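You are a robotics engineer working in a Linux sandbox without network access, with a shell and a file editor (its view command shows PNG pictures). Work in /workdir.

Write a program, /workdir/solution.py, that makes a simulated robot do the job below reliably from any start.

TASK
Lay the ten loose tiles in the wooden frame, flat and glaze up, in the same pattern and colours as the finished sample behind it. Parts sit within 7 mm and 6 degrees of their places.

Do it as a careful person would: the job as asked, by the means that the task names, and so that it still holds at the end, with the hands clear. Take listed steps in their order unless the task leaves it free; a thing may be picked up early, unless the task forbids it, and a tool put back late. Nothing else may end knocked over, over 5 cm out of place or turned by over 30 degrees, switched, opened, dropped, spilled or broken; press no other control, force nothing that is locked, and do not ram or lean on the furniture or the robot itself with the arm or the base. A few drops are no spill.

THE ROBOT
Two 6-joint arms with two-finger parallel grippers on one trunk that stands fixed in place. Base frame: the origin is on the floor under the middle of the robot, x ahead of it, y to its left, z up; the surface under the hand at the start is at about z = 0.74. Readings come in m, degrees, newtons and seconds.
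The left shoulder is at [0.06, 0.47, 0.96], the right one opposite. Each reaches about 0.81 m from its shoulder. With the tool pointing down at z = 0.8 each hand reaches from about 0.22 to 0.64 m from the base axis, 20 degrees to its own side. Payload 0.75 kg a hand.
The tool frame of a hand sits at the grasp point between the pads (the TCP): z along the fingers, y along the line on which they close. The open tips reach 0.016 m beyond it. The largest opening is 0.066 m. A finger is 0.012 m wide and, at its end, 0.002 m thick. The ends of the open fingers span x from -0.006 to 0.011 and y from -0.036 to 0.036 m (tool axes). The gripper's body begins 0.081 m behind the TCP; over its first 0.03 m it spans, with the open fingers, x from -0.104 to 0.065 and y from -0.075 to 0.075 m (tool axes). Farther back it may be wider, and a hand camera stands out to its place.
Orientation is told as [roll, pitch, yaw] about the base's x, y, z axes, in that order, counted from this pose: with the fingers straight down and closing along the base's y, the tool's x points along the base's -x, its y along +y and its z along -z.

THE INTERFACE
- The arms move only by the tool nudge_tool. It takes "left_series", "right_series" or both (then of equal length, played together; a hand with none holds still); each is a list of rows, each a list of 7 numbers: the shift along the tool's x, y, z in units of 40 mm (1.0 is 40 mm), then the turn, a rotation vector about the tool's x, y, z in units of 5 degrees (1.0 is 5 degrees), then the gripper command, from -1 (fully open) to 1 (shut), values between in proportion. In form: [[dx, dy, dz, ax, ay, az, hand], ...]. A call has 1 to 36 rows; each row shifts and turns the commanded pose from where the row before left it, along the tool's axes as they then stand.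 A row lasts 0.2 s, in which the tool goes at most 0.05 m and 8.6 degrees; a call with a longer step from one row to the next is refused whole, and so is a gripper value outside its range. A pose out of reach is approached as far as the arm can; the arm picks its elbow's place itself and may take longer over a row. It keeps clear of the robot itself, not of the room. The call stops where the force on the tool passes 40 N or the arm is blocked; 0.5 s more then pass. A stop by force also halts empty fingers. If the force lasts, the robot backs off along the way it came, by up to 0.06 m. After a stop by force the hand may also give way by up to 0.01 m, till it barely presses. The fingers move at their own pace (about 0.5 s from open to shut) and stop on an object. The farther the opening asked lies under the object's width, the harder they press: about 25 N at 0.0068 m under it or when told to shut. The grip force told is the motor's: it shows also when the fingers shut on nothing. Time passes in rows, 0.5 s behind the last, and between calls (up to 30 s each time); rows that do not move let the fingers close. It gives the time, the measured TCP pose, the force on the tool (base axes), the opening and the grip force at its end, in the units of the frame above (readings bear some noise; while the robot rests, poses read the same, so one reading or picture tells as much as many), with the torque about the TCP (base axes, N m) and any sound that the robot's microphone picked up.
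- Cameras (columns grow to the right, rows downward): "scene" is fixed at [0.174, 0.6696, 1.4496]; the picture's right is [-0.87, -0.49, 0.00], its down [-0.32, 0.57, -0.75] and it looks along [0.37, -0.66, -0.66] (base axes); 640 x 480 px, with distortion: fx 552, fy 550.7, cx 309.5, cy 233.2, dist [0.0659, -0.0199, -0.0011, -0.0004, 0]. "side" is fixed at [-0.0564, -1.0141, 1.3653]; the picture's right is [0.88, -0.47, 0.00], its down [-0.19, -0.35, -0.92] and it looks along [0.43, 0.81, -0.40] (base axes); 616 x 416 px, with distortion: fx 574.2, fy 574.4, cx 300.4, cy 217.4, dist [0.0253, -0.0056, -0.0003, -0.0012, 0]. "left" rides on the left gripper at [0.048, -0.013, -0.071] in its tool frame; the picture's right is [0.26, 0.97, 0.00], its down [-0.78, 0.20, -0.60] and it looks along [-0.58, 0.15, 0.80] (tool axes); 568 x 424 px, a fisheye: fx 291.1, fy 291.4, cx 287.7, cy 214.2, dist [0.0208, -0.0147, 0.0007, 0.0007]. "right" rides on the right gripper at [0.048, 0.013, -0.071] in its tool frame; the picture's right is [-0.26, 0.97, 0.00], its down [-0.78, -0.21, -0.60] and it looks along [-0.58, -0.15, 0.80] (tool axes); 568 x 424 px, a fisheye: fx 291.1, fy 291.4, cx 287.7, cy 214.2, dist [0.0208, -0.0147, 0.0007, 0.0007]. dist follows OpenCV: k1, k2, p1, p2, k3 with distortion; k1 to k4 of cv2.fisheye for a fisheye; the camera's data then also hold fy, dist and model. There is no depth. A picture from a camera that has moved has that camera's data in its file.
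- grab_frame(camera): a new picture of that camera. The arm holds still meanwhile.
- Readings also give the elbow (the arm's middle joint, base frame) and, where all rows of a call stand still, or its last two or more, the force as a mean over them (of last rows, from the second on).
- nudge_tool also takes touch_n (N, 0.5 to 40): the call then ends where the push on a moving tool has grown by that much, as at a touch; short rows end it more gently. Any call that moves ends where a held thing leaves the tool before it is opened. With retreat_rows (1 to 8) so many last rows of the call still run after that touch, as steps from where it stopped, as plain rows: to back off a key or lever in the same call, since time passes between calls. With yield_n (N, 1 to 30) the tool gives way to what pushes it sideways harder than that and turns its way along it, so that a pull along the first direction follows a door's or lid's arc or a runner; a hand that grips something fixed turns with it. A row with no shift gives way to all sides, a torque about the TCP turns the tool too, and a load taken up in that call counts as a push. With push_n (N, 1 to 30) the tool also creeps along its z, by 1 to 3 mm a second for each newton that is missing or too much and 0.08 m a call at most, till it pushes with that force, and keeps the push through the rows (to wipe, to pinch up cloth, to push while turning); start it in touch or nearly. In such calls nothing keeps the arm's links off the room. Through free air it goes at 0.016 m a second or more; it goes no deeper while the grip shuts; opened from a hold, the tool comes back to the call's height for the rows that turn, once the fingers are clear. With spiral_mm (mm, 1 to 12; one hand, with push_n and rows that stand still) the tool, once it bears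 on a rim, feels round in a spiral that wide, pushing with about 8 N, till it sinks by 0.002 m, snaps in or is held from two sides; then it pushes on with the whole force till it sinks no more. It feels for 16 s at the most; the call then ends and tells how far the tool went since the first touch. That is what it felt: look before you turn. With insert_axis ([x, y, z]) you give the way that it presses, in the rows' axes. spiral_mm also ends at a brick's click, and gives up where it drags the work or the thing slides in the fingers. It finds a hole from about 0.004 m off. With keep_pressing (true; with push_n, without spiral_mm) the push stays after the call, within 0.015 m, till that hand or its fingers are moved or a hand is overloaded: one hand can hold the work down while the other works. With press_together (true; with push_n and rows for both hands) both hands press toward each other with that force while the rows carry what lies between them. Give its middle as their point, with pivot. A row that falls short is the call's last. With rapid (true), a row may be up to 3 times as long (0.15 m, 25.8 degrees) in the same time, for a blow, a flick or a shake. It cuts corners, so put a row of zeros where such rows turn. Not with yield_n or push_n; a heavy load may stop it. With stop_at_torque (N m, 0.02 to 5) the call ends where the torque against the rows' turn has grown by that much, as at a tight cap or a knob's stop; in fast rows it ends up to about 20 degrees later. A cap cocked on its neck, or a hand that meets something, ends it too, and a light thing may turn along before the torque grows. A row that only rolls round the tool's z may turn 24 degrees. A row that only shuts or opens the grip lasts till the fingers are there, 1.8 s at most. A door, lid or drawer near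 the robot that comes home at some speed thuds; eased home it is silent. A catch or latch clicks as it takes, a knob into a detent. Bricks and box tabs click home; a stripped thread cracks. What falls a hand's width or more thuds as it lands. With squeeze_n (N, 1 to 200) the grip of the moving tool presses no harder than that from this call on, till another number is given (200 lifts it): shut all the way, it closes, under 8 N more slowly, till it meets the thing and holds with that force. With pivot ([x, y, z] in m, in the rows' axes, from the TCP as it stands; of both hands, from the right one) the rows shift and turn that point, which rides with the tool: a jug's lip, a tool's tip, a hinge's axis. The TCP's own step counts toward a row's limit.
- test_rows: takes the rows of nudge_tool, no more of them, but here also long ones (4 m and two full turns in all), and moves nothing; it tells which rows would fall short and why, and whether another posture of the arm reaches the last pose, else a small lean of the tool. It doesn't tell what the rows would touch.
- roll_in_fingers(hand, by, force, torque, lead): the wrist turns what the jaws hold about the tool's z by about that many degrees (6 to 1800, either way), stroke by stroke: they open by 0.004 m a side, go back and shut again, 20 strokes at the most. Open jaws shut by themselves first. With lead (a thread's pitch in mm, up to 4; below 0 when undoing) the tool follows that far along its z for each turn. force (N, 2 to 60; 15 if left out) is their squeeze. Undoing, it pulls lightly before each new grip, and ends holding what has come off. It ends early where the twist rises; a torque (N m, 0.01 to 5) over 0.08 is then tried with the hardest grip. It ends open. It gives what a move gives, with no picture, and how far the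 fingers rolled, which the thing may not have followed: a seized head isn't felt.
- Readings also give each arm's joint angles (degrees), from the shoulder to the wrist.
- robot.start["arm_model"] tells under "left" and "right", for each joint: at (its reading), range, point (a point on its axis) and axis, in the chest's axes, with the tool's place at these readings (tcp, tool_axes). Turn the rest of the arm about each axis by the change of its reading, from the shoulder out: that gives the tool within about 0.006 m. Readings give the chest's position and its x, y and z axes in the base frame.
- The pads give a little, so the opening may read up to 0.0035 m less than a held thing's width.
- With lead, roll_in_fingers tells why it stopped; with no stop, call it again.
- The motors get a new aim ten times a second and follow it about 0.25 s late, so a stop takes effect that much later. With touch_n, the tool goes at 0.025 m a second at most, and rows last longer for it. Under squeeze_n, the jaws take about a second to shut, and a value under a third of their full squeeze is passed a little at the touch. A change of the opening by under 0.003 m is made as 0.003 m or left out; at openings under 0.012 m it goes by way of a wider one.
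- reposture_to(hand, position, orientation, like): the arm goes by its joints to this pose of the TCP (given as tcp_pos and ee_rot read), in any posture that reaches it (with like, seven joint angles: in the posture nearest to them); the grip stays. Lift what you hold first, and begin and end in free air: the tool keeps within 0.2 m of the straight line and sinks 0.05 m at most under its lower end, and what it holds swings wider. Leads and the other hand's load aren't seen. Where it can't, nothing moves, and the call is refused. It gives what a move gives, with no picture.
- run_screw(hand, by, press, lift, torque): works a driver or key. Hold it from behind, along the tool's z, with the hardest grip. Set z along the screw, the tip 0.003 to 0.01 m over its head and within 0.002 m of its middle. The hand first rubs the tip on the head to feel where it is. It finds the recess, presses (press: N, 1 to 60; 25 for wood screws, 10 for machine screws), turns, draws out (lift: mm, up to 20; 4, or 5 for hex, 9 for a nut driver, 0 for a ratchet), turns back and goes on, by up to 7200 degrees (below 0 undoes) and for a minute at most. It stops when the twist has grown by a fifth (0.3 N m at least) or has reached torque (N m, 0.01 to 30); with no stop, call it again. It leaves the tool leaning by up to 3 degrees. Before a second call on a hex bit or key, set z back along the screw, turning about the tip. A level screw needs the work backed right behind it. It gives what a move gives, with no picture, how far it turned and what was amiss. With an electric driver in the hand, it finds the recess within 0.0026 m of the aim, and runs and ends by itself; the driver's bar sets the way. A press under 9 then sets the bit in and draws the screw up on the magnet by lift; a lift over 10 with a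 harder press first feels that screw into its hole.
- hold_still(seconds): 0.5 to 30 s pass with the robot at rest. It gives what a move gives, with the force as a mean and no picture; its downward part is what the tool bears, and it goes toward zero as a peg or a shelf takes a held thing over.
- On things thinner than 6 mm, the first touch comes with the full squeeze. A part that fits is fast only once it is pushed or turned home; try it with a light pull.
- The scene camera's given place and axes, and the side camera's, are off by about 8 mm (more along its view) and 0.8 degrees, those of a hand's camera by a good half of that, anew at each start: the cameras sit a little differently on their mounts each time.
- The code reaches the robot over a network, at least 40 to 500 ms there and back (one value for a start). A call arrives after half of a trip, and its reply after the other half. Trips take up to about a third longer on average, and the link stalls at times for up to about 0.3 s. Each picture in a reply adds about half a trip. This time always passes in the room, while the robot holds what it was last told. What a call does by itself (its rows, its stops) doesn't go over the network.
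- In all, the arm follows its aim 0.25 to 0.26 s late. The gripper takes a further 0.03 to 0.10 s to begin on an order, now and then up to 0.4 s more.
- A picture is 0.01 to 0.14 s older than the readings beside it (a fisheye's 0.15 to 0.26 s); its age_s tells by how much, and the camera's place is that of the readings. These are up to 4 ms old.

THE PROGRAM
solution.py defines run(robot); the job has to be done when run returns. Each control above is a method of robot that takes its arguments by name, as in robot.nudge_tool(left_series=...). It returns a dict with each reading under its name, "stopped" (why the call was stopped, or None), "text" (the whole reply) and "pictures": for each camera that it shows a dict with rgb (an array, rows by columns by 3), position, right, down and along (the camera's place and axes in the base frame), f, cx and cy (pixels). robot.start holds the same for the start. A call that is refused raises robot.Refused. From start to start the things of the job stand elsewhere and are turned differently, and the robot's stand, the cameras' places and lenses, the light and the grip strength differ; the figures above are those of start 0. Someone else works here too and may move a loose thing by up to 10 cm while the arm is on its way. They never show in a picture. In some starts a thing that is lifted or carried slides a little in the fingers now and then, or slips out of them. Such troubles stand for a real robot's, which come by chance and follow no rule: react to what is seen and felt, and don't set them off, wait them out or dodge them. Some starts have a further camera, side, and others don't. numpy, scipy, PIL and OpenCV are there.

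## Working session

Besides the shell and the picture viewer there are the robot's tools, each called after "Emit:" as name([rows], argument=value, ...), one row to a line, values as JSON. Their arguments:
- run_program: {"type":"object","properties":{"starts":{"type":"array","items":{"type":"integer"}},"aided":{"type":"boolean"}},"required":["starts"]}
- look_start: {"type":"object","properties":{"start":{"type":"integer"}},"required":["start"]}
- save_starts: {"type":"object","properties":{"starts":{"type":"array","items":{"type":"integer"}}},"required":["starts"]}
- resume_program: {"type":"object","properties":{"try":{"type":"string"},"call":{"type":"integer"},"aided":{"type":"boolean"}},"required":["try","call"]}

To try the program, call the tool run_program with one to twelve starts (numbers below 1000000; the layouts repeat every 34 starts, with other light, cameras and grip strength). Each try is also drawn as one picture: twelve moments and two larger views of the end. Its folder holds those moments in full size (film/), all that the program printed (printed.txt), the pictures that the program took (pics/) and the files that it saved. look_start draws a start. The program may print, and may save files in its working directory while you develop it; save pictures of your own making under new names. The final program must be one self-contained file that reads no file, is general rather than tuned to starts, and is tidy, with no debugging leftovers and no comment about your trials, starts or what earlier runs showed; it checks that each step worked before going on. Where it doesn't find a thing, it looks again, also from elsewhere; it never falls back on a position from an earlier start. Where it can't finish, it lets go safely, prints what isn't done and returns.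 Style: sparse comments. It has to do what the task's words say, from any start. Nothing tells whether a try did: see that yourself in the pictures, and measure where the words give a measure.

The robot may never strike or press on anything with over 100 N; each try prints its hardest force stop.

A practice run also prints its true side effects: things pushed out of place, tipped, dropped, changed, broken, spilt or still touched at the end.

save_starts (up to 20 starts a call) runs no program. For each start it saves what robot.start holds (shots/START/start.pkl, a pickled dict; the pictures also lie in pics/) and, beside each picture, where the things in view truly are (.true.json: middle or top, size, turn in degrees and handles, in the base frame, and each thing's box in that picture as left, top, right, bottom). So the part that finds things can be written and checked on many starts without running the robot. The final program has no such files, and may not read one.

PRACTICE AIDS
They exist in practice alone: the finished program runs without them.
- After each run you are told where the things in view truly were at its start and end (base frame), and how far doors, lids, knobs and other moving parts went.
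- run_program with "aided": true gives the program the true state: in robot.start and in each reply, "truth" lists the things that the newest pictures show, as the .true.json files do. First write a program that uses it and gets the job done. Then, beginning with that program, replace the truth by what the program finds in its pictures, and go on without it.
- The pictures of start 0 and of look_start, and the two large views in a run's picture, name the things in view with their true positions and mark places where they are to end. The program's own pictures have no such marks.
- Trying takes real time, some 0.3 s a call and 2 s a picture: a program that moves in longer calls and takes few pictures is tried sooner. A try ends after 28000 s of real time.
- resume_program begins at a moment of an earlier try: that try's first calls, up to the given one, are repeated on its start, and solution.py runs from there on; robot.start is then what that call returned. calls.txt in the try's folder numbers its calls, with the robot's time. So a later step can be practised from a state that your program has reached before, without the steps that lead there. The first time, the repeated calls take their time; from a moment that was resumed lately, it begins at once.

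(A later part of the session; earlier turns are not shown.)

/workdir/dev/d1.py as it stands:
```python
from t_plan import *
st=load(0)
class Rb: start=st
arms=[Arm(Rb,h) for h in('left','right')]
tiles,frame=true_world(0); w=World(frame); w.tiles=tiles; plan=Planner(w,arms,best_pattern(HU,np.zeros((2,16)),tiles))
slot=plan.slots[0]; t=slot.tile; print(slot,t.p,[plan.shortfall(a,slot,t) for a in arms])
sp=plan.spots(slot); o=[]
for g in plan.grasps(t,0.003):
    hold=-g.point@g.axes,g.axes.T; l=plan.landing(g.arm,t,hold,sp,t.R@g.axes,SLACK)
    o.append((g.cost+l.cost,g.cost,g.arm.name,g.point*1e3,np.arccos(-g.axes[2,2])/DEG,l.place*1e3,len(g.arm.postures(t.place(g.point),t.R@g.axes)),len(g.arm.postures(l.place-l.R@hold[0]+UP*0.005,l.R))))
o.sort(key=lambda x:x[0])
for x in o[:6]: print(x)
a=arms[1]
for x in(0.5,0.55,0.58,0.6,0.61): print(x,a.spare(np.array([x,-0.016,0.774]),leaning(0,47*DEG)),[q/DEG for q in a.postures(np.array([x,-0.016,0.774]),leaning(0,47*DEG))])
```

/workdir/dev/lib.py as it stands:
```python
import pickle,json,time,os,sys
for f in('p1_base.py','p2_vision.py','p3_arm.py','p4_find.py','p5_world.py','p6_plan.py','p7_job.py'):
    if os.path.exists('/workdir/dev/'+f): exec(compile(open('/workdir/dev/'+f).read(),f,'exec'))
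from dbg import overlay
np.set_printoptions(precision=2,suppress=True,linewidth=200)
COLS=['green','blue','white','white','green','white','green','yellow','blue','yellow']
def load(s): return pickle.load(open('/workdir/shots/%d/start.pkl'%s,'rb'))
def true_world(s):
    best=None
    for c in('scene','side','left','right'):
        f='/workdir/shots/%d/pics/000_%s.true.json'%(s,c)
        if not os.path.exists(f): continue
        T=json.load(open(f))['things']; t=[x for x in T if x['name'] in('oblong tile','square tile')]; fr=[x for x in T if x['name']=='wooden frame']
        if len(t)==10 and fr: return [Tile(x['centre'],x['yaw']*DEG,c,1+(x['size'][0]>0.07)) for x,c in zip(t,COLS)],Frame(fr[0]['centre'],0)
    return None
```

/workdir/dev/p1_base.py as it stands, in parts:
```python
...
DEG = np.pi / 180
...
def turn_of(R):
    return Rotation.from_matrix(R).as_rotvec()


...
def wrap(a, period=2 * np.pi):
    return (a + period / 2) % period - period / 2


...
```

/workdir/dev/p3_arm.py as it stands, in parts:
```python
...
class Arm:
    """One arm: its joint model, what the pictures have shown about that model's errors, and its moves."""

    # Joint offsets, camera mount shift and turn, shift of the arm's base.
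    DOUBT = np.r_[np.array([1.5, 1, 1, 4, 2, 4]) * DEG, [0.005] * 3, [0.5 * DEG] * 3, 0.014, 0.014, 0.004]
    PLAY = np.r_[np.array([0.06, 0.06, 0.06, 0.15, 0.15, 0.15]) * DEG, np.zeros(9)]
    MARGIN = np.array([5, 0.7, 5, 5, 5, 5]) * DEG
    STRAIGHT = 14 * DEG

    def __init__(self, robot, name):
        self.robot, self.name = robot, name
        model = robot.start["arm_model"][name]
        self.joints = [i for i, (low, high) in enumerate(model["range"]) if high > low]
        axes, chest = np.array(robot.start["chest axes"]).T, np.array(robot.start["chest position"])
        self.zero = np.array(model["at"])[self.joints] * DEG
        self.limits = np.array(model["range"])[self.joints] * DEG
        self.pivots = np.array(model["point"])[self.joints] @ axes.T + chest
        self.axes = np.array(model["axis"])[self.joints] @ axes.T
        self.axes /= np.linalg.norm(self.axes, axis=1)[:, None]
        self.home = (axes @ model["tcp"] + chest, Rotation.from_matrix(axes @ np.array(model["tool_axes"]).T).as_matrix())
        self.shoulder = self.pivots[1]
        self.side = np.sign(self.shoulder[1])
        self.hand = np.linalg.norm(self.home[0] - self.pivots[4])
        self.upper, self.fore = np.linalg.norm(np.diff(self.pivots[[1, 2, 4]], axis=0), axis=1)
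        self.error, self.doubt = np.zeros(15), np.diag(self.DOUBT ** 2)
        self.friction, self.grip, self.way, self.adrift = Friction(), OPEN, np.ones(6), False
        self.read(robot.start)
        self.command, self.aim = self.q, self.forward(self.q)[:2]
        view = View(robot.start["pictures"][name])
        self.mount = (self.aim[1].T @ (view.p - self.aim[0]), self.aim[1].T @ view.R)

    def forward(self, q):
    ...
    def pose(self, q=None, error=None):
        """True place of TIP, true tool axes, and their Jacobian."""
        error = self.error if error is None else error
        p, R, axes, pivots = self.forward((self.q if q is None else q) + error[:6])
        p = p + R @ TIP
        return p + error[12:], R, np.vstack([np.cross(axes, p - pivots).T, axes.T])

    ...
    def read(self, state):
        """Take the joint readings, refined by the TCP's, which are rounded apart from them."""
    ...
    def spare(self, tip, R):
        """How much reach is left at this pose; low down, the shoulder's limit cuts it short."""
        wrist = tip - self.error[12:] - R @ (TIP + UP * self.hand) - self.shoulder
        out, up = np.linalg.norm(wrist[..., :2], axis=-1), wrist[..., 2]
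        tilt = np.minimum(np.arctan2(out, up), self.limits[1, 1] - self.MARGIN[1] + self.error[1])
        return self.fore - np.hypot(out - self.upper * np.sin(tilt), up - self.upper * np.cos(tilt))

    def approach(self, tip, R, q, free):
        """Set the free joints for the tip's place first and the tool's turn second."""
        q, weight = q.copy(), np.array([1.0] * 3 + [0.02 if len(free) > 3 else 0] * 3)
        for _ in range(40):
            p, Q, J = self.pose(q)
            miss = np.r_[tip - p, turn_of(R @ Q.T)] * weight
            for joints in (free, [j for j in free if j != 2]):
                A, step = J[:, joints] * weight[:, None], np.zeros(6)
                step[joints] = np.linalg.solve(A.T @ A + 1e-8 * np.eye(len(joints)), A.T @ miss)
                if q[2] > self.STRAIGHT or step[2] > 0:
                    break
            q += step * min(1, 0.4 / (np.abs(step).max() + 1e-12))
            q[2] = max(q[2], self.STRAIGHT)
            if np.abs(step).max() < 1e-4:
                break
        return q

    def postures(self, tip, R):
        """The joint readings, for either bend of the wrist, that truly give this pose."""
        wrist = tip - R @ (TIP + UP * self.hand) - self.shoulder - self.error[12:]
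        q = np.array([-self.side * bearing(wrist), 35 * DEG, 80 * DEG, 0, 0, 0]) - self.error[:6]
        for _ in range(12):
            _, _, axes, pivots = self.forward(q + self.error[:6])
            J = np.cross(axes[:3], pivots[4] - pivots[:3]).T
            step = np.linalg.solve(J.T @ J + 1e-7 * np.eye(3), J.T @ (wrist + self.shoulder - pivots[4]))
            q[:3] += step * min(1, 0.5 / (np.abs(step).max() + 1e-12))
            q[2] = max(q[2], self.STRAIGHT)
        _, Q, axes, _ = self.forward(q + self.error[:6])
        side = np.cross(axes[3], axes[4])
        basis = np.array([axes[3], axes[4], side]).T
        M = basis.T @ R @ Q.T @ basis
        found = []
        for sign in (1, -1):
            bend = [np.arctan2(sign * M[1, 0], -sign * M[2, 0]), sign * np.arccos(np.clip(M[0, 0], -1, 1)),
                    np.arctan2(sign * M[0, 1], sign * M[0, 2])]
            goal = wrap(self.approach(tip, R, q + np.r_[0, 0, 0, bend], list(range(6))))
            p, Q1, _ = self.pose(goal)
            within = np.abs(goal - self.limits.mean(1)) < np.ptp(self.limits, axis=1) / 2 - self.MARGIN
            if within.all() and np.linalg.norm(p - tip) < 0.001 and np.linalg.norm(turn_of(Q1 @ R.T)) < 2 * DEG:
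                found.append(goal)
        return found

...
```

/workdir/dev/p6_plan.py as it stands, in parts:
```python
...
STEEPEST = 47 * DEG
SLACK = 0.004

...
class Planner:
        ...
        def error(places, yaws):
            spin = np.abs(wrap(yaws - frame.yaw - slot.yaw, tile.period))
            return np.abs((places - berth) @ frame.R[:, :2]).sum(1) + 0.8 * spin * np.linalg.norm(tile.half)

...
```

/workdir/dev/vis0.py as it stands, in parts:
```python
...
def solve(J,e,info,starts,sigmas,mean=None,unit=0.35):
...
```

```bash
cd /workdir/dev; python3 - <<'E'
s=open('p3_arm.py').read()
i=s.index('    def approach('); j=s.index('    def postures(')
s=s[:i]+'''    def approach(self, tip, R, q, free):
        """Set the free joints, within their limits, for the tip's place first and the tool's turn second."""
        weight = np.array([1.0] * 3 + [0.02 if len(free) > 3 else 0] * 3)
        for _ in range(40):
            p, Q, J = self.pose(q)
            miss, joints = np.r_[tip - p, turn_of(R @ Q.T)] * weight, free
            for _ in range(2):
                A, step = J[:, joints] * weight[:, None], np.zeros(6)
                step[joints] = np.linalg.solve(A.T @ A + 1e-8 * np.eye(len(joints)), A.T @ miss)
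                joints = [j for j in joints if not (q[j] <= self.low[j] and step[j] < 0 or q[j] >= self.high[j] and step[j] > 0)]
            q = np.clip(q + step * min(1, 0.4 / (np.abs(step).max() + 1e-12)), self.low, self.high)
            if np.abs(step).max() < 1e-4:
                break
        return q

'''+s[j:]
s=s.replace("            q[2] = max(q[2], self.STRAIGHT)\n        _, Q","            q[2] = max(q[2], self.low[2])\n        _, Q")
s=s.replace('''            goal = wrap(self.approach(tip, R, q + np.r_[0, 0, 0, bend], list(range(6))))
            p, Q1, _ = self.pose(goal)
            within = np.abs(goal - self.limits.mean(1)) < np.ptp(self.limits, axis=1) / 2 - self.MARGIN
            if within.all() and np.linalg.norm(p - tip) < 0.001 and''','''            goal = self.approach(tip, R, wrap(q + np.r_[0, 0, 0, bend]), list(range(6)))
            p, Q1, _ = self.pose(goal)
            if np.linalg.norm(p - tip) < 0.001 and''')
s=s.replace('''        self.limits = np.array(model["range"])[self.joints] * DEG
''','''        self.low, self.high = np.array(model["range"])[self.joints].T * DEG + [self.MARGIN, -self.MARGIN]
''')
s=s.replace("self.limits[1, 1] - self.MARGIN[1] + self.error[1]","self.high[1] + self.error[1]")
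s=s.replace("    MARGIN = np.array([5, 0.7, 5, 5, 5, 5]) * DEG\n    STRAIGHT = 14 * DEG\n","    MARGIN = np.array([5, 0.7, 14, 5, 5, 5]) * DEG\n")
open('p3_arm.py','w').write(s)
s=open('p6_plan.py').read()
s=s.replace("SLACK = 0.004","SLACK = 0.003")
open('p6_plan.py','w').write(s)
E
python3 t_plan.py 0 14 5
```

```text
0 (0, 0) moves 33 max [2.89 1.35] 
  R:b02 lean47 back5 az0 short95 room2.7 [R:b push28@0 az45 lean47] [R:b push28@-2 az43 lean47] [R:b push28@3 az42 lean47] [R:b push5@-2 az40 lean47] [R:b push3@0 az40 lean47] 
  R:y03 lean47 back11 az0 short26 room1.7 [R:y push27@0 az38 lean47] 
  L:y00 lean47 back5 az0 short12 room2.7 [L:y push12@0 az-36 lean47] 
  R:w01 lean35 back13 az89 short115 room0.8 
  L:w01 lean47 back34 az0 short14 room0.8 [L:w push13@0 az-42 lean47] [R:y* push2@1 az36 lean47] [R:y* push1@1 az36 lean47] [R:g push23@-178 az18 lean36] 
  R:g12 lean41 back34 az89 short14 room0.9 [R:g push13@0 az17 lean47] [R:g push1@10 az16 lean47] [L:w* push3@-89 az-38 lean47] [L:w push27@-13 az0 lean36] 
  L:w10 lean41 back34 az0 short0 room2.1 [R:g* push7@0 az42 lean47] 
  L:g21 lean41 back23 az-90 short0 room2.7 [R:g* push6@89 az43 lean36] [R:g* push3@0 az15 lean47] 
  R:w23 lean29 back0 az0 short0 room2.3 [L:w* push7@0 az-16 lean36] [L:g* push5@0 az-21 lean36] 
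  L:g30 lean29 back0 az-90 short0 room2.3 [L:g* push4@89 az-23 lean36] [L:w* push3@-90 az-50 lean47] 
  L:b32 lean41 back0 az-90 short0 room2.5
1.9558258056640625
14 (0, 0) moves 5 max [377.64  88.  ] 
  R:b02 lean47 back11 az0 short140 room2.7 [R:b push28@0 az20 lean36] [R:b push27@0 az43 lean47] [R:b push27@-2 az42 lean47] [R:b push12@-16 az39 lean47] STUCK the blue tile at row 1, column 3
0.9842193126678467
5 (0, 0) moves 59 max [208.04  69.  ] 
  L:y00 lean47 back5 az0 short67 room2.7 [L:y push27@0 az-42 lean47] [L:y push27@-2 az-41 lean47] [L:y push15@3 az-39 lean47] 
  R:b02 lean47 back11 az0 short28 room2.7 [R:b push27@0 az38 lean47] [R:b* push4@90 az34 lean47] 
  R:y03 lean41 back5 az0 short0 room2.7 
  R:w01 lean47 back34 az0 short40 room-6.9 [R:w push28@-8 az45 lean47] [R:w push12@14 az43 lean47] [R:w* push8@92 az39 lean47] [R:g push20@-178 az15 lean25] 
  R:g12 lean35 back34 az89 short0 room2.2 
  L:g21 lean47 back34 az-90 short12 room2.3 [L:g push12@0 az-50 lean47] [L:w* push8@-91 az-41 lean47] [L:g* push3@-89 az-45 lean47] [L:y* push3@0 az-38 lean47] [L:w push24@176 az-21 lean36] 
  L:w10 lean41 back23 az0 short0 room2.3 [R:g* push7@0 az44 lean36] 
  L:b32 lean29 back0 az-90 short207 room2.3 
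  L:b32 lean29 back0 az-90 short207 room2.3 
  L:b32 lean29 back0 az-90 short207 room2.3 
  L:b32 lean35 back0 az-90 short207 room2.3 
  L:b32 lean29 back0 az-90 short207 room2.3 
  L:b32 lean29 back0 az0 short207 room2.3 
  L:b32 lean35 back5 az-90 short207 room2.3 
  L:b32 lean29 back0 az-90 short207 room2.3 
  L:b32 lean35 back0 az-90 short207 room2.3 
  L:b32 lean29 back5 az0 short207 room2.3 
  L:b32 lean35 back5 az-90 short207 room2.3 
  L:b32 lean41 back0 az0 short207 room2.3 
  L:b32 lean41 back5 az0 short207 room2.3 
  L:b32 lean29 back0 az-90 short207 room2.3 
  L:b32 lean35 back0 az0 short207 room2.3 
  L:b32 lean41 back0 az-90 short207 room2.3 
  L:b32 lean35 back0 az-90 short207 room2.3 
  L:b32 lean29 back5 az0 short207 room2.3 
  L:b32 lean35 back5 az0 short207 room2.3 
  L:b32 lean35 back5 az-90 short207 room2.3 
  L:b32 lean35 back0 az0 short207 room2.3 
  L:b32 lean41 back5 az-90 short207 room2.3 
  L:b32 lean22 back5 az0 short207 room2.3 
  L:b32 lean22 back5 az0 short207 room2.3 
  L:b32 lean22 back0 az-90 short226 room2.3 
  L:b32 lean29 back0 az0 short207 room2.3 
  L:b32 lean22 back0 az0 short207 room2.3 
  L:b32 lean22 back0 az0 short207 room2.3 
  L:b32 lean29 back0 az-90 short207 room2.3 
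  L:b32 lean35 back0 az0 short207 room2.3 
  L:b32 lean41 back5 az0 short207 room2.3 
  L:b32 lean29 back0 az-90 short207 room2.3 
  L:b32 lean41 back5 az-90 short207 room2.3 
  L:b32 lean41 back0 az-90 short207 room2.3 
  L:b32 lean29 back5 az-90 short207 room2.3 
  L:b32 lean35 back0 az-90 short207 room2.3 
  L:b32 lean47 back5 az-90 short207 room2.3 
  L:b32 lean29 back0 az-90 short207 room2.3
3.6222150325775146
```

```bash
cd /workdir/dev; python3 - <<'E'
s=open('p3_arm.py').read()
s=s.replace('''        self.error, self.doubt = np.zeros(15)''','''        elbow = self.forward(self.high)[3][2] - self.shoulder
        self.droop = np.arccos(elbow[2] / self.upper)
        self.error, self.doubt = np.zeros(15)''')
s=s.replace("self.high[1] + self.error[1]","self.droop + self.error[1]")
open('p3_arm.py','w').write(s)
E
python3 d1.py | tail -5; python3 t_plan.py 0 14 5 | uniq | cut -c1-260
```

```text
0.5 0.049613367497684746 [array([ 57.51,  55.3 ,  65.53, -58.03,  46.61,  94.68]), array([ 57.5 ,  55.33,  65.48, 121.99, -46.61, -85.35])]
0.55 0.022609546425457816 [array([ 53.24,  61.7 ,  52.23, -52.68,  47.41,  83.97]), array([ 53.23,  61.73,  52.17, 127.34, -47.42, -96.07])]
0.58 0.004943822421774158 [array([ 50.88,  67.3 ,  40.72, -48.23,  49.48,  76.  ]), array([  50.88,   67.34,   40.64,  131.8 ,  -49.51, -104.05])]
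0.6 -0.007385725349287997 []
0.61 -0.01370632855521381 []
0 (0, 0) moves 25 max [2.92 0.8 ] 
  R:b02 lean47 back11 az0 short26 room2.7 [R:b push23@0 az41 lean47] 
  L:y00 lean41 back5 az0 short0 room2.7 [R:b* push6@87 az37 lean47] [L:b push5@-82 az-39 lean47] [R:b* push4@89 az37 lean47] 
  R:y03 lean47 back0 az0 short0 room2.7 [L:b* push9@-90 az-39 lean47] 
  R:w01 lean35 back0 az89 short97 room2.2 
  L:w01 lean47 back23 az0 short0 room2.2 [R:w* push5@90 az42 lean47] 
  R:g12 lean35 back23 az89 short0 room2.3 [L:w* push6@-91 az-37 lean36] [L:w* push2@-90 az-38 lean36] 
  L:w10 lean29 back13 az0 short0 room2.3 
  L:g21 lean35 back0 az-90 short0 room2.2 [R:g* push6@0 az15 lean36] [R:g* push6@89 az18 lean36] 
  R:w23 lean29 back0 az0 short0 room2.3 [R:w* push6@0 az52 lean47] [R:g* push6@0 az23 lean36] 
  L:g30 lean29 back0 az-90 short0 room2.3 [L:g* push3@89 az1 lean36] [L:w* push2@-90 az-50 lean36] 
  L:b32 lean29 back0 az-90 short0 room2.3
1.3978593349456787
14 (0, 0) moves 5 max [377.64  88.  ] 
  R:b02 lean47 back11 az0 short75 room2.7 [R:b push27@0 az41 lean47] [R:b push28@1 az40 lean47] [R:b push12@11 az38 lean47] [R:b push9@-18 az37 lean47] STUCK the blue tile at row 1, column 3
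1.0044820308685303
5 (0, 0) moves 21 max [3.33 0.97] 
  L:y00 lean47 back11 az0 short2 room2.7 
  R:y03 lean35 back0 az0 short0 room2.7 
  R:b02 lean47 back0 az0 short0 room2.5 
  R:g12 lean35 back13 az89 short0 room2.3 [R:b* push6@-90 az37 lean47] [R:g* push3@-89 az15 lean47] 
  R:w01 lean47 back23 az0 short0 room1.9 [L:y* push4@0 az-38 lean47] [L:w* push3@-90 az-41 lean47] [L:w push8@176 az-23 lean36] 
  L:w10 lean35 back0 az0 short0 room2.7 
  L:g21 lean41 back23 az-90 short0 room2.3 [R:g* push6@0 az12 lean36] [R:g* push5@89 az14 lean36] 
  R:w23 lean29 back0 az0 short0 room2.3 [R:g* push6@0 az-4 lean36] [R:w* push4@0 az24 lean47] 
  L:g30 lean29 back0 az-90 short0 room2.7 [R:g* push3@89 az46 lean36] [R:w* push3@-90 az-8 lean25] 
  L:b32 lean41 back0 az-90 short0 room2.3
1.4241039752960205
```

```bash
cd /workdir/dev && wc -l p*.py && cat p1_base.py p2_vision.py
```

```text
  183 p1_base.py
  215 p2_vision.py
  244 p3_arm.py
  176 p4_find.py
  177 p5_world.py
  287 p6_plan.py
  382 p7_job.py
 1664 total
import collections
import functools
import itertools

import cv2
import numpy as np
from scipy.optimize import linear_sum_assignment
from scipy.spatial.transform import Rotation

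DEG = np.pi / 180
UP, LEVEL = np.array([0.0, 0.0, 1.0]), np.array([1.0, 1.0, 0.0])
CORNERS = np.array(list(itertools.product((-1, 1), repeat=3)))

# The kit, in metres.
TABLE_Z, BOARD_Z, FLOOR_Z, RAIL_Z = 0.740, 0.752, 0.764, 0.771
BOARD_HALF = np.array([0.16, 0.44, 0.006])
FRAME_OUT, FRAME_IN = 0.122, 0.1043
TILES, CELLS, PITCH, WIDTH, THICK = 10, 4, 0.052, 0.050, 0.010
COLOURS = ("white", "yellow", "green", "blue")
PAINT = {  # top face, side face
    "wood": [(190, 163, 122), (130, 105, 75)],
    "rail": [(135, 78, 45), (80, 45, 25)],
    "floor": [(145, 143, 138), (100, 98, 95)],
    "white": [(232, 232, 229), (150, 147, 142)],
    "yellow": [(215, 172, 55), (170, 128, 42)],
    "green": [(88, 135, 98), (52, 80, 57)],
    "blue": [(48, 80, 140), (33, 46, 82)],
}
GLAZES = np.array([[0.16, 0.68], [-0.22, 0.04], [-0.30, -0.48]])  # chroma of the colours after white
WOOD = np.array([0.115, 0.22])
SAMPLE_SLOPE, SAMPLE_Z = 60 * DEG, 0.862
TIGHT, LOOSE = (0.0048, 3 * DEG), (0.006, 4.8 * DEG)  # a tile is laid within the first, and left alone within the second

# The hand, in its tool frame. TIP lies between the fingers' lowest corners when the tool leans.
TIP = np.array([0.0098, 0.0, 0.0157])
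TOOL_DOWN = np.diag([-1.0, 1.0, -1.0])
OPEN, RELEASE = 0.066, 0.058
CARRY_Z = 0.803


class Upset(Exception):
    """A step did not go as planned; the job looks again and plans anew."""


class Stuck(Exception):
    """The job cannot be finished."""


def turn(v):
    return cv2.Rodrigues(np.asarray(v, float))[0]


def turn_of(R):
    return Rotation.from_matrix(R).as_rotvec()


def about_z(a):
    return Rotation.from_rotvec(np.multiply.outer(a, UP)).as_matrix() if np.ndim(a) else turn([0, 0, a])


def heading(a):
    return np.array([np.cos(a), np.sin(a), 0.0])


def bearing(v):
    return np.arctan2(v[1], v[0])


def wrap(a, period=2 * np.pi):
    return (a + period / 2) % period - period / 2


def leaning(azimuth, lean):
    """Tool axes with the fingers leaning out toward azimuth and closing on a level line."""
    return about_z(azimuth) @ turn([0, -lean, 0]) @ TOOL_DOWN


def flat_root(shift, spin):
    """Root of the pose covariance of a thing that lies flat."""
    return np.eye(6)[:, [0, 1, 5]] * [shift, shift, spin]


def full_root(shift, spin):
    return np.diag([shift] * 3 + [spin] * 3)


@functools.cache
def hand_points(opening, pitch=0.0015):
    """Points on the fingers and on the gripper's body, in tool axes from TIP."""
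    fingers = [(x, side * (opening / 2 + y), 0.016 - back)
               for back in np.r_[0:0.015:pitch, 0.015:0.06:4 * pitch] for side in (1, -1)
               for x in (-0.1 * back, 0.0105 + 0.29 * back) for y in (0, 0.0015 + 0.23 * back)]
    body = [(x, y, -0.081) for x in (-0.104, 0.065) for y in np.linspace(-0.075, 0.075, 7)]
    return np.array(fingers + body) - TIP


def gaps(points, boxes):
    """For each box (middle, axes, half sizes), how far each point stays beside or above it."""
    out = np.ones((len(boxes), *points.shape[:-1]))
    for i, (p, R, half) in enumerate(boxes):
        x, y, z = np.moveaxis((points - p) @ R, -1, 0)
        out[i] = np.maximum(np.maximum(np.abs(x) - half[0], np.abs(y) - half[1]), z - half[2])
    return out


def clearance(points, boxes):
    """The least gap of each set of points to the boxes."""
    return gaps(points, boxes).min(axis=(0, -1), initial=1)


class Body:
    """A rigid thing made of boxes, each (middle, half sizes, paint) in the thing's own axes."""

    def __init__(self, p, yaw, parts):
        self.p, self.R, self.parts = np.array(p, float), about_z(yaw), parts
        self.carrier, self.fit, self.shown, self.missed = None, 0.0, 0, 0
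        self.found = self.flat = True

    @property
    def yaw(self):
        return bearing(self.R[:, 0])

    @property
    def tilt(self):
        return np.arccos(min(self.R[2, 2], 1))

    def local(self, points):
        return (points - self.p) @ self.R

    def place(self, points):
        return self.p + points @ self.R.T

    def boxes(self):
        return [(self.place(middle), self.R, half) for middle, half, _ in self.parts]


class Tile(Body):
    def __init__(self, p, yaw, colour, cells):
        self.cells, self.hues = cells, np.zeros(len(COLOURS))
        self.half = np.array([WIDTH + (cells - 1) * PITCH, WIDTH, THICK]) / 2
        super().__init__(p, yaw, [(np.zeros(3), self.half, colour)])
        self.period = cells * np.pi / 2
        self.corners = CORNERS * self.half
        ring = self.corners[[0, 2, 6, 4, 0]] * LEVEL
        self.rim = np.vstack([np.linspace(a, b, round(np.abs(a - b).max() / 0.005), False) for a, b in zip(ring, ring[1:])])

    @property
    def colour(self):
        return self.parts[0][2]

    def paint(self, hues):
        """Glare only ever pales a glaze, so the strongest hue seen counts."""
        self.hues = np.maximum(self.hues, hues)
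        self.parts = [(np.zeros(3), self.half, COLOURS[self.hues.argmax()])]


class Frame(Body):
    def __init__(self, p, yaw):
        backer, rail, band = (FLOOR_Z - BOARD_Z) / 2, (RAIL_Z - FLOOR_Z) / 2, (FRAME_OUT - FRAME_IN) / 2
        parts = [(-UP * backer, np.array([FRAME_OUT, FRAME_OUT, backer]), "floor")]
        for k in range(4):
            half = [FRAME_OUT, band, rail] if k % 2 else [band, FRAME_OUT, rail]
            parts.append((heading(k * np.pi / 2) * (FRAME_IN + band) + UP * rail, np.array(half), "rail"))
        super().__init__([*p[:2], FLOOR_Z], yaw, parts)


class Slot:
    """A tile's place in the pattern, in the frame's axes."""

    def __init__(self, cells, colour):
        self.spots = np.array([divmod(cell, CELLS) for cell in cells])
        self.cells, self.colour = len(cells), colour
        self.middle = np.r_[((CELLS - 1) / 2 - self.spots.mean(0)) * PITCH, THICK / 2]
        self.half = np.r_[WIDTH + np.ptp(self.spots, axis=0) * PITCH, THICK] / 2
        self.yaw = np.pi / 2 if self.half[1] > self.half[0] else 0.0
        self.tile, self.done, self.tries, self.widened = None, False, 0, 0

    def __str__(self):
        return "the %s tile at row %d, column %d" % (self.colour, *self.spots[0] + 1)

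    def borders(self, other, way):
        """Whether the other slot lies right beside this one, that way."""
        return other is not self and any((spot == other.spots).all(1).any() for spot in self.spots - np.round(way[:2]))
TONE = np.array([[0.2, 0.2, 0.2], [0.8, -0.8, 0.0], [0.4, 0.4, -0.8]], np.float32).T


def tone(rgb):
    """Log brightness, red-green and yellow-blue: steps in these ignore gain and colour cast."""
    return np.log(np.asarray(rgb, np.float32) + 14) @ TONE


def sample(image, px, fill=0):
    px = px.astype(np.float32)
    return cv2.remap(image, px[..., 0], px[..., 1], cv2.INTER_LINEAR, borderValue=fill)


class View:
    def __init__(self, pic):
        self.rgb = np.asarray(pic["rgb"], np.float32)
        self.size = np.array(self.rgb.shape[1::-1])
        self.f = np.array([pic["f"], pic.get("fy", pic["f"])], float)
        self.c = np.array([pic["cx"], pic["cy"]], float)
        self.k = np.r_[np.asarray(pic.get("dist", []), float), np.zeros(5)][:5]
        self.fisheye = pic.get("model") == "fisheye"
        self.p = np.array(pic["position"], float)
        self.R = Rotation.from_matrix(np.array([pic["right"], pic["down"], pic["along"]]).T).as_matrix()
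        soft = cv2.GaussianBlur(self.rgb, (0, 0), 1)
        top = soft.max(2)
        level = np.percentile(top, 75)
        robot = ((top < 0.3 * level) & (top - soft.min(2) < 0.09 * level)).astype(np.uint8)
        robot = cv2.morphologyEx(robot, cv2.MORPH_OPEN, np.ones((7, 7), np.uint8))
        self.hidden = cv2.dilate(robot, np.ones((5, 5), np.uint8)).astype(np.float32)

    def pixels(self, points):
        x, y, z = np.moveaxis((points - self.p) @ self.R, -1, 0)
        k = self.k
        if self.fisheye:
            r = np.hypot(x, y) + 1e-12
            a = np.arctan2(r, z)
            s = np.minimum(a * a, 2.2)
            g = a * (1 + s * (k[0] + s * (k[1] + s * (k[2] + s * k[3])))) / r
            return np.stack([x * g, y * g], -1) * self.f + self.c
        z = np.maximum(z, 1e-3)
        x, y = x / z, y / z
        s = np.minimum(x * x + y * y, 1.5)
        g = 1 + s * (k[0] + s * (k[1] + s * k[4]))
        return np.stack([x * g + 2 * k[2] * x * y + k[3] * (s + 2 * x * x),
                         y * g + 2 * k[3] * x * y + k[2] * (s + 2 * y * y)], -1) * self.f + self.c

    def rays(self, px):
        K = np.array([[self.f[0], 0, self.c[0]], [0, self.f[1], self.c[1]], [0, 0, 1]])
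        px = np.asarray(px, float).reshape(-1, 1, 2)
        flat = cv2.fisheye.undistortPoints(px, K, self.k[:4]) if self.fisheye else cv2.undistortPoints(px, K, self.k)
        d = np.c_[flat.reshape(-1, 2), np.ones(len(px))]
        return d / np.linalg.norm(d, axis=1)[:, None] @ self.R.T

    def shows(self, points):
        px = self.pixels(points)
        inside = (px > 3).all(1) & (px < self.size - 4).all(1)
        return inside & (sample(self.hidden, px[None], 1)[0] == 0)


def cast(origin, rays, bodies):
    """Distance, body index, paint and glazing of the face that each ray hits first."""
    reach, who = np.full(len(rays), np.inf), np.full(len(rays), -1)
    paints, glazed = np.tile(np.array(PAINT["wood"][0], float), (len(rays), 1)), np.zeros(len(rays), bool)
    for i, body in enumerate(bodies):
        d = body.R.T @ rays.T
        d[np.abs(d) < 1e-9] = 1e-9
        for middle, half, paint in body.parts:
            centre, spread = (middle - (origin - body.p) @ body.R)[:, None] / d, half[:, None] / np.abs(d)
            near = centre - spread
            t = near.max(0)
            hit = (t < (centre + spread).min(0)) & (t > 0) & (t < reach)
            top = near[2, hit] == t[hit]
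            reach[hit], who[hit], glazed[hit] = t[hit], i, top & (paint in COLOURS)
            paints[hit] = np.where(top[:, None], *PAINT[paint])
    return reach, who, paints, glazed


def outline(body, view, pitch):
    """Points and directions along the edges of a body that face the camera, evenly spaced in the picture."""
    eye = (view.p - body.p) @ body.R
    middles, axes, lengths = [], [], []
    for middle, half, _ in body.parts:
        for axis, signs in itertools.product(range(3), CORNERS[:4, 1:]):
            out = np.insert(signs, axis, 0)
            if ((eye - middle - out * half) * out > 0).any():
                middles.append(middle + out * half)
                axes.append(axis)
                lengths.append(half[axis] - 0.002)
    if not middles:
        return np.zeros((0, 3)), np.zeros((0, 3))
    middles, ways = body.p + np.array(middles) @ body.R.T, body.R.T[axes]
    u = np.linspace(-1, 1, 17) * np.array(lengths)[:, None]
    px = view.pixels(middles[:, None] + u[..., None] * ways[:, None])
    runs = np.cumsum(np.minimum(np.linalg.norm(np.diff(px, axis=1, prepend=px[:, :1]), axis=2), 100), axis=1)
    counts = (runs[:, -1] / pitch + 0.6).astype(int)
    u = np.concatenate([np.interp((np.arange(n) + 0.5) / max(n, 1) * run[-1], run, v) for n, run, v in zip(counts, runs, u)])
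    ways = np.repeat(ways, counts, axis=0)
    return np.repeat(middles, counts, axis=0) + u[:, None] * ways, ways


class Edges:
    """Visible model edges of the chosen bodies, each point with its best matches across the edge."""

    def __init__(self, view, bodies, chosen, reach):
        self.count, self.bodies = 0, bodies
        parts = [outline(body, view, (7 if view.fisheye else 3.5) * (1.5 if reach > 30 else 1)) for body in chosen]
        owner = np.repeat([bodies.index(body) for body in chosen], [len(part[0]) for part in parts])
        if len(owner) < 4:
            return
        points, ways = np.concatenate(parts, axis=1)
        keep = view.shows(points)
        if keep.sum() < 4:
            return
        points, ways, owner = points[keep], ways[keep], owner[keep]
        px, distance = view.pixels(points), np.linalg.norm(points - view.p, axis=1)
        along = view.pixels(points + ways * 1e-4) - px
        along /= np.linalg.norm(along, axis=1)[:, None] + 1e-12
        normal = along[:, ::-1] * [1, -1]
        rays = np.vstack([view.rays(px - normal * 1.2), view.rays(px + normal * 1.2), (points - view.p) / distance[:, None]])
        depth, who, paints, glazed = (a.reshape(3, len(px), -1) for a in cast(view.p, rays, bodies))
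        glared = np.where(glazed, 0.25 * paints + 0.75 * 235, paints)
        steps = np.array([tone(p[1]) - tone(p[0]) for p in (paints, glared)])
        keep = (depth[2, :, 0] > distance - 0.0015) & (who[:2, :, 0] == owner).any(0) & (np.linalg.norm(steps[0], axis=1) > 0.1)
        if keep.sum() < 4:
            return
        self.points, self.ways, self.owner, self.px, self.normal = (a[keep] for a in (points, ways, owner, px, normal))
        self.count = len(self.points)
        self.match(view, along[keep], steps[:, keep], reach)
        self.slope = np.stack([((view.pixels(self.points + d * 1e-5) - self.px) * self.normal).sum(1) * 1e5
                               for d in np.eye(3)], 1)

    def match(self, view, along, steps, reach):
        u = np.arange(-reach - 3, reach + 3.1, 0.5)
        line = self.px[:, None] + u[None, :, None] * self.normal[:, None]
        profile = sum(sample(view.rgb, line + a * along[:, None]) for a in (-1.5, 0, 1.5)) / 3
        tones = tone(profile)
        sharp = np.linalg.norm(profile[:, 7:-5] - profile[:, 5:-7] + profile[:, 8:-4] - profile[:, 4:-8], axis=2)
        seen = (tones[:, 8:-4] + tones[:, 10:-2] - tones[:, 4:-8] - tones[:, 2:-10]) / 2
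        strength = np.linalg.norm(seen, axis=2) + 1e-6
        score = 0.4 * np.clip(strength / 0.1 - 0.2, 0, 1)
        for step, trust in zip(steps, (1, 0.7)):
            size = np.linalg.norm(step, axis=1)[:, None] + 1e-6
            agree = (seen * step[:, None]).sum(2) / (strength * size)
            score = np.maximum(score, trust * np.clip((agree - 0.35) / 0.5, 0, 1)
                               * np.clip(strength / (0.5 * np.maximum(size, 0.2)) - 0.15, 0, 1))
        peak = np.zeros_like(sharp, bool)
        peak[:, 1:-1] = (sharp[:, 1:-1] >= sharp[:, :-2]) & (sharp[:, 1:-1] > sharp[:, 2:])
        score = score * peak * np.clip(sharp / 25, 0, 1) * (sample(view.hidden, line, 1)[:, 6:-6] == 0)
        rows = np.arange(self.count)[:, None]
        best = np.argsort(-score, axis=1)[:, :4]
        i = np.clip(best, 1, sharp.shape[1] - 2)
        a, b, c = sharp[rows, i - 1], sharp[rows, i], sharp[rows, i + 1]
        self.offset = u[6:-6][i] + 0.5 * np.clip(0.5 * (a - c) / np.minimum(a - 2 * b + c, -1e-6), -1, 1)
        self.score = score[rows, best]

    def settle(self, J, centre, guesses, widths, weight=0.3):
        """Anneal from each guess toward the matches under a unit prior about centre; keep the best."""
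        for width in widths:
            pull = self.nearness(guesses @ J.T, width)
            total = pull.sum(2)
            target = (pull * self.offset).sum(2) / (total + 1e-9)
            total = total / (total + 0.25) * weight / max(width * width / 2, 0.6)
            info = (J.T * total[:, None]) @ J + np.eye(len(centre))
            guesses = np.linalg.solve(info, ((total * target) @ J + centre)[..., None])[..., 0]
        fits = self.nearness(guesses @ J.T, widths[-1]).max(2)
        best = (fits.sum(1) * weight - 0.25 * ((guesses - centre) ** 2).sum(1)).argmax()
        self.fit, self.info = fits[best], info[best]
        return guesses[best]

    def rate(self, body):
        """Note how many points a body shows and how well they fit, along whichever of its level axes does worse."""
        mine = self.owner == self.bodies.index(body)
        groups = [self.fit[mine & (np.abs(self.ways @ axis) > 0.9)] for axis in body.R.T[:2]]
        body.shown = min(map(len, groups))
        body.fit = min(group.mean() for group in groups) if body.shown else 0.0
        return self.fit[mine].mean() if mine.any() else 0.0

    def nearness(self, shifts, width):
        return self.score * np.exp(-0.5 * np.minimum(((self.offset - shifts[:, :, None]) / width) ** 2, 60))


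def align(view, bodies, chosen, free, levels):
    """Shift and turn the view and the bodies named in free onto the picture's edges.

    free maps each to a 6 x k root of its pose covariance; levels are (reach in px, guesses).
    A body moves with its carrier. Returns the last edges, or None if none show.
    """
    rng = np.random.default_rng(0)
    ends = np.cumsum([0] + [root.shape[1] for root in free.values()])
    spans = {thing: slice(a, b) for thing, a, b in zip(free, ends, ends[1:])}
    moved, edges = np.zeros(ends[-1]), None
    for reach, tries in levels:
        found = Edges(view, bodies, chosen, reach)
        if not found.count:
            break
        edges, columns = found, []
        for thing, root in free.items():
            rides = np.array([thing in (body, body.carrier) for body in bodies])[edges.owner] - float(thing is view)
            columns.append(np.c_[edges.slope, np.cross(edges.points - thing.p, edges.slope)] @ root * rides[:, None])
        J = np.hstack(columns)
        guesses = rng.normal(size=(tries, len(moved)))
        guesses[0] = 0
        guesses *= min(1.3, 0.45 * reach / (np.sqrt(((guesses @ J.T) ** 2).mean()) + 1e-9))
        step = edges.settle(J, -moved, guesses, np.geomspace(max(reach / 4, 1.3), max(reach / 25, 1.1), 9))
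        moved += step
        for thing, root in free.items():
            twist = root @ step[spans[thing]]
            Q, pivot = turn(twist[3:]), thing.p
            for part in [thing] + [body for body in bodies if body.carrier is thing]:
                part.p, part.R = pivot + Q @ (part.p - pivot) + twist[:3], Q @ part.R
    if edges:
        spread = np.linalg.inv(edges.info)
        edges.moved = {thing: moved[span] for thing, span in spans.items()}
        edges.narrow = {thing: np.linalg.cholesky(spread[span, span]) for thing, span in spans.items()}
    return edges
```

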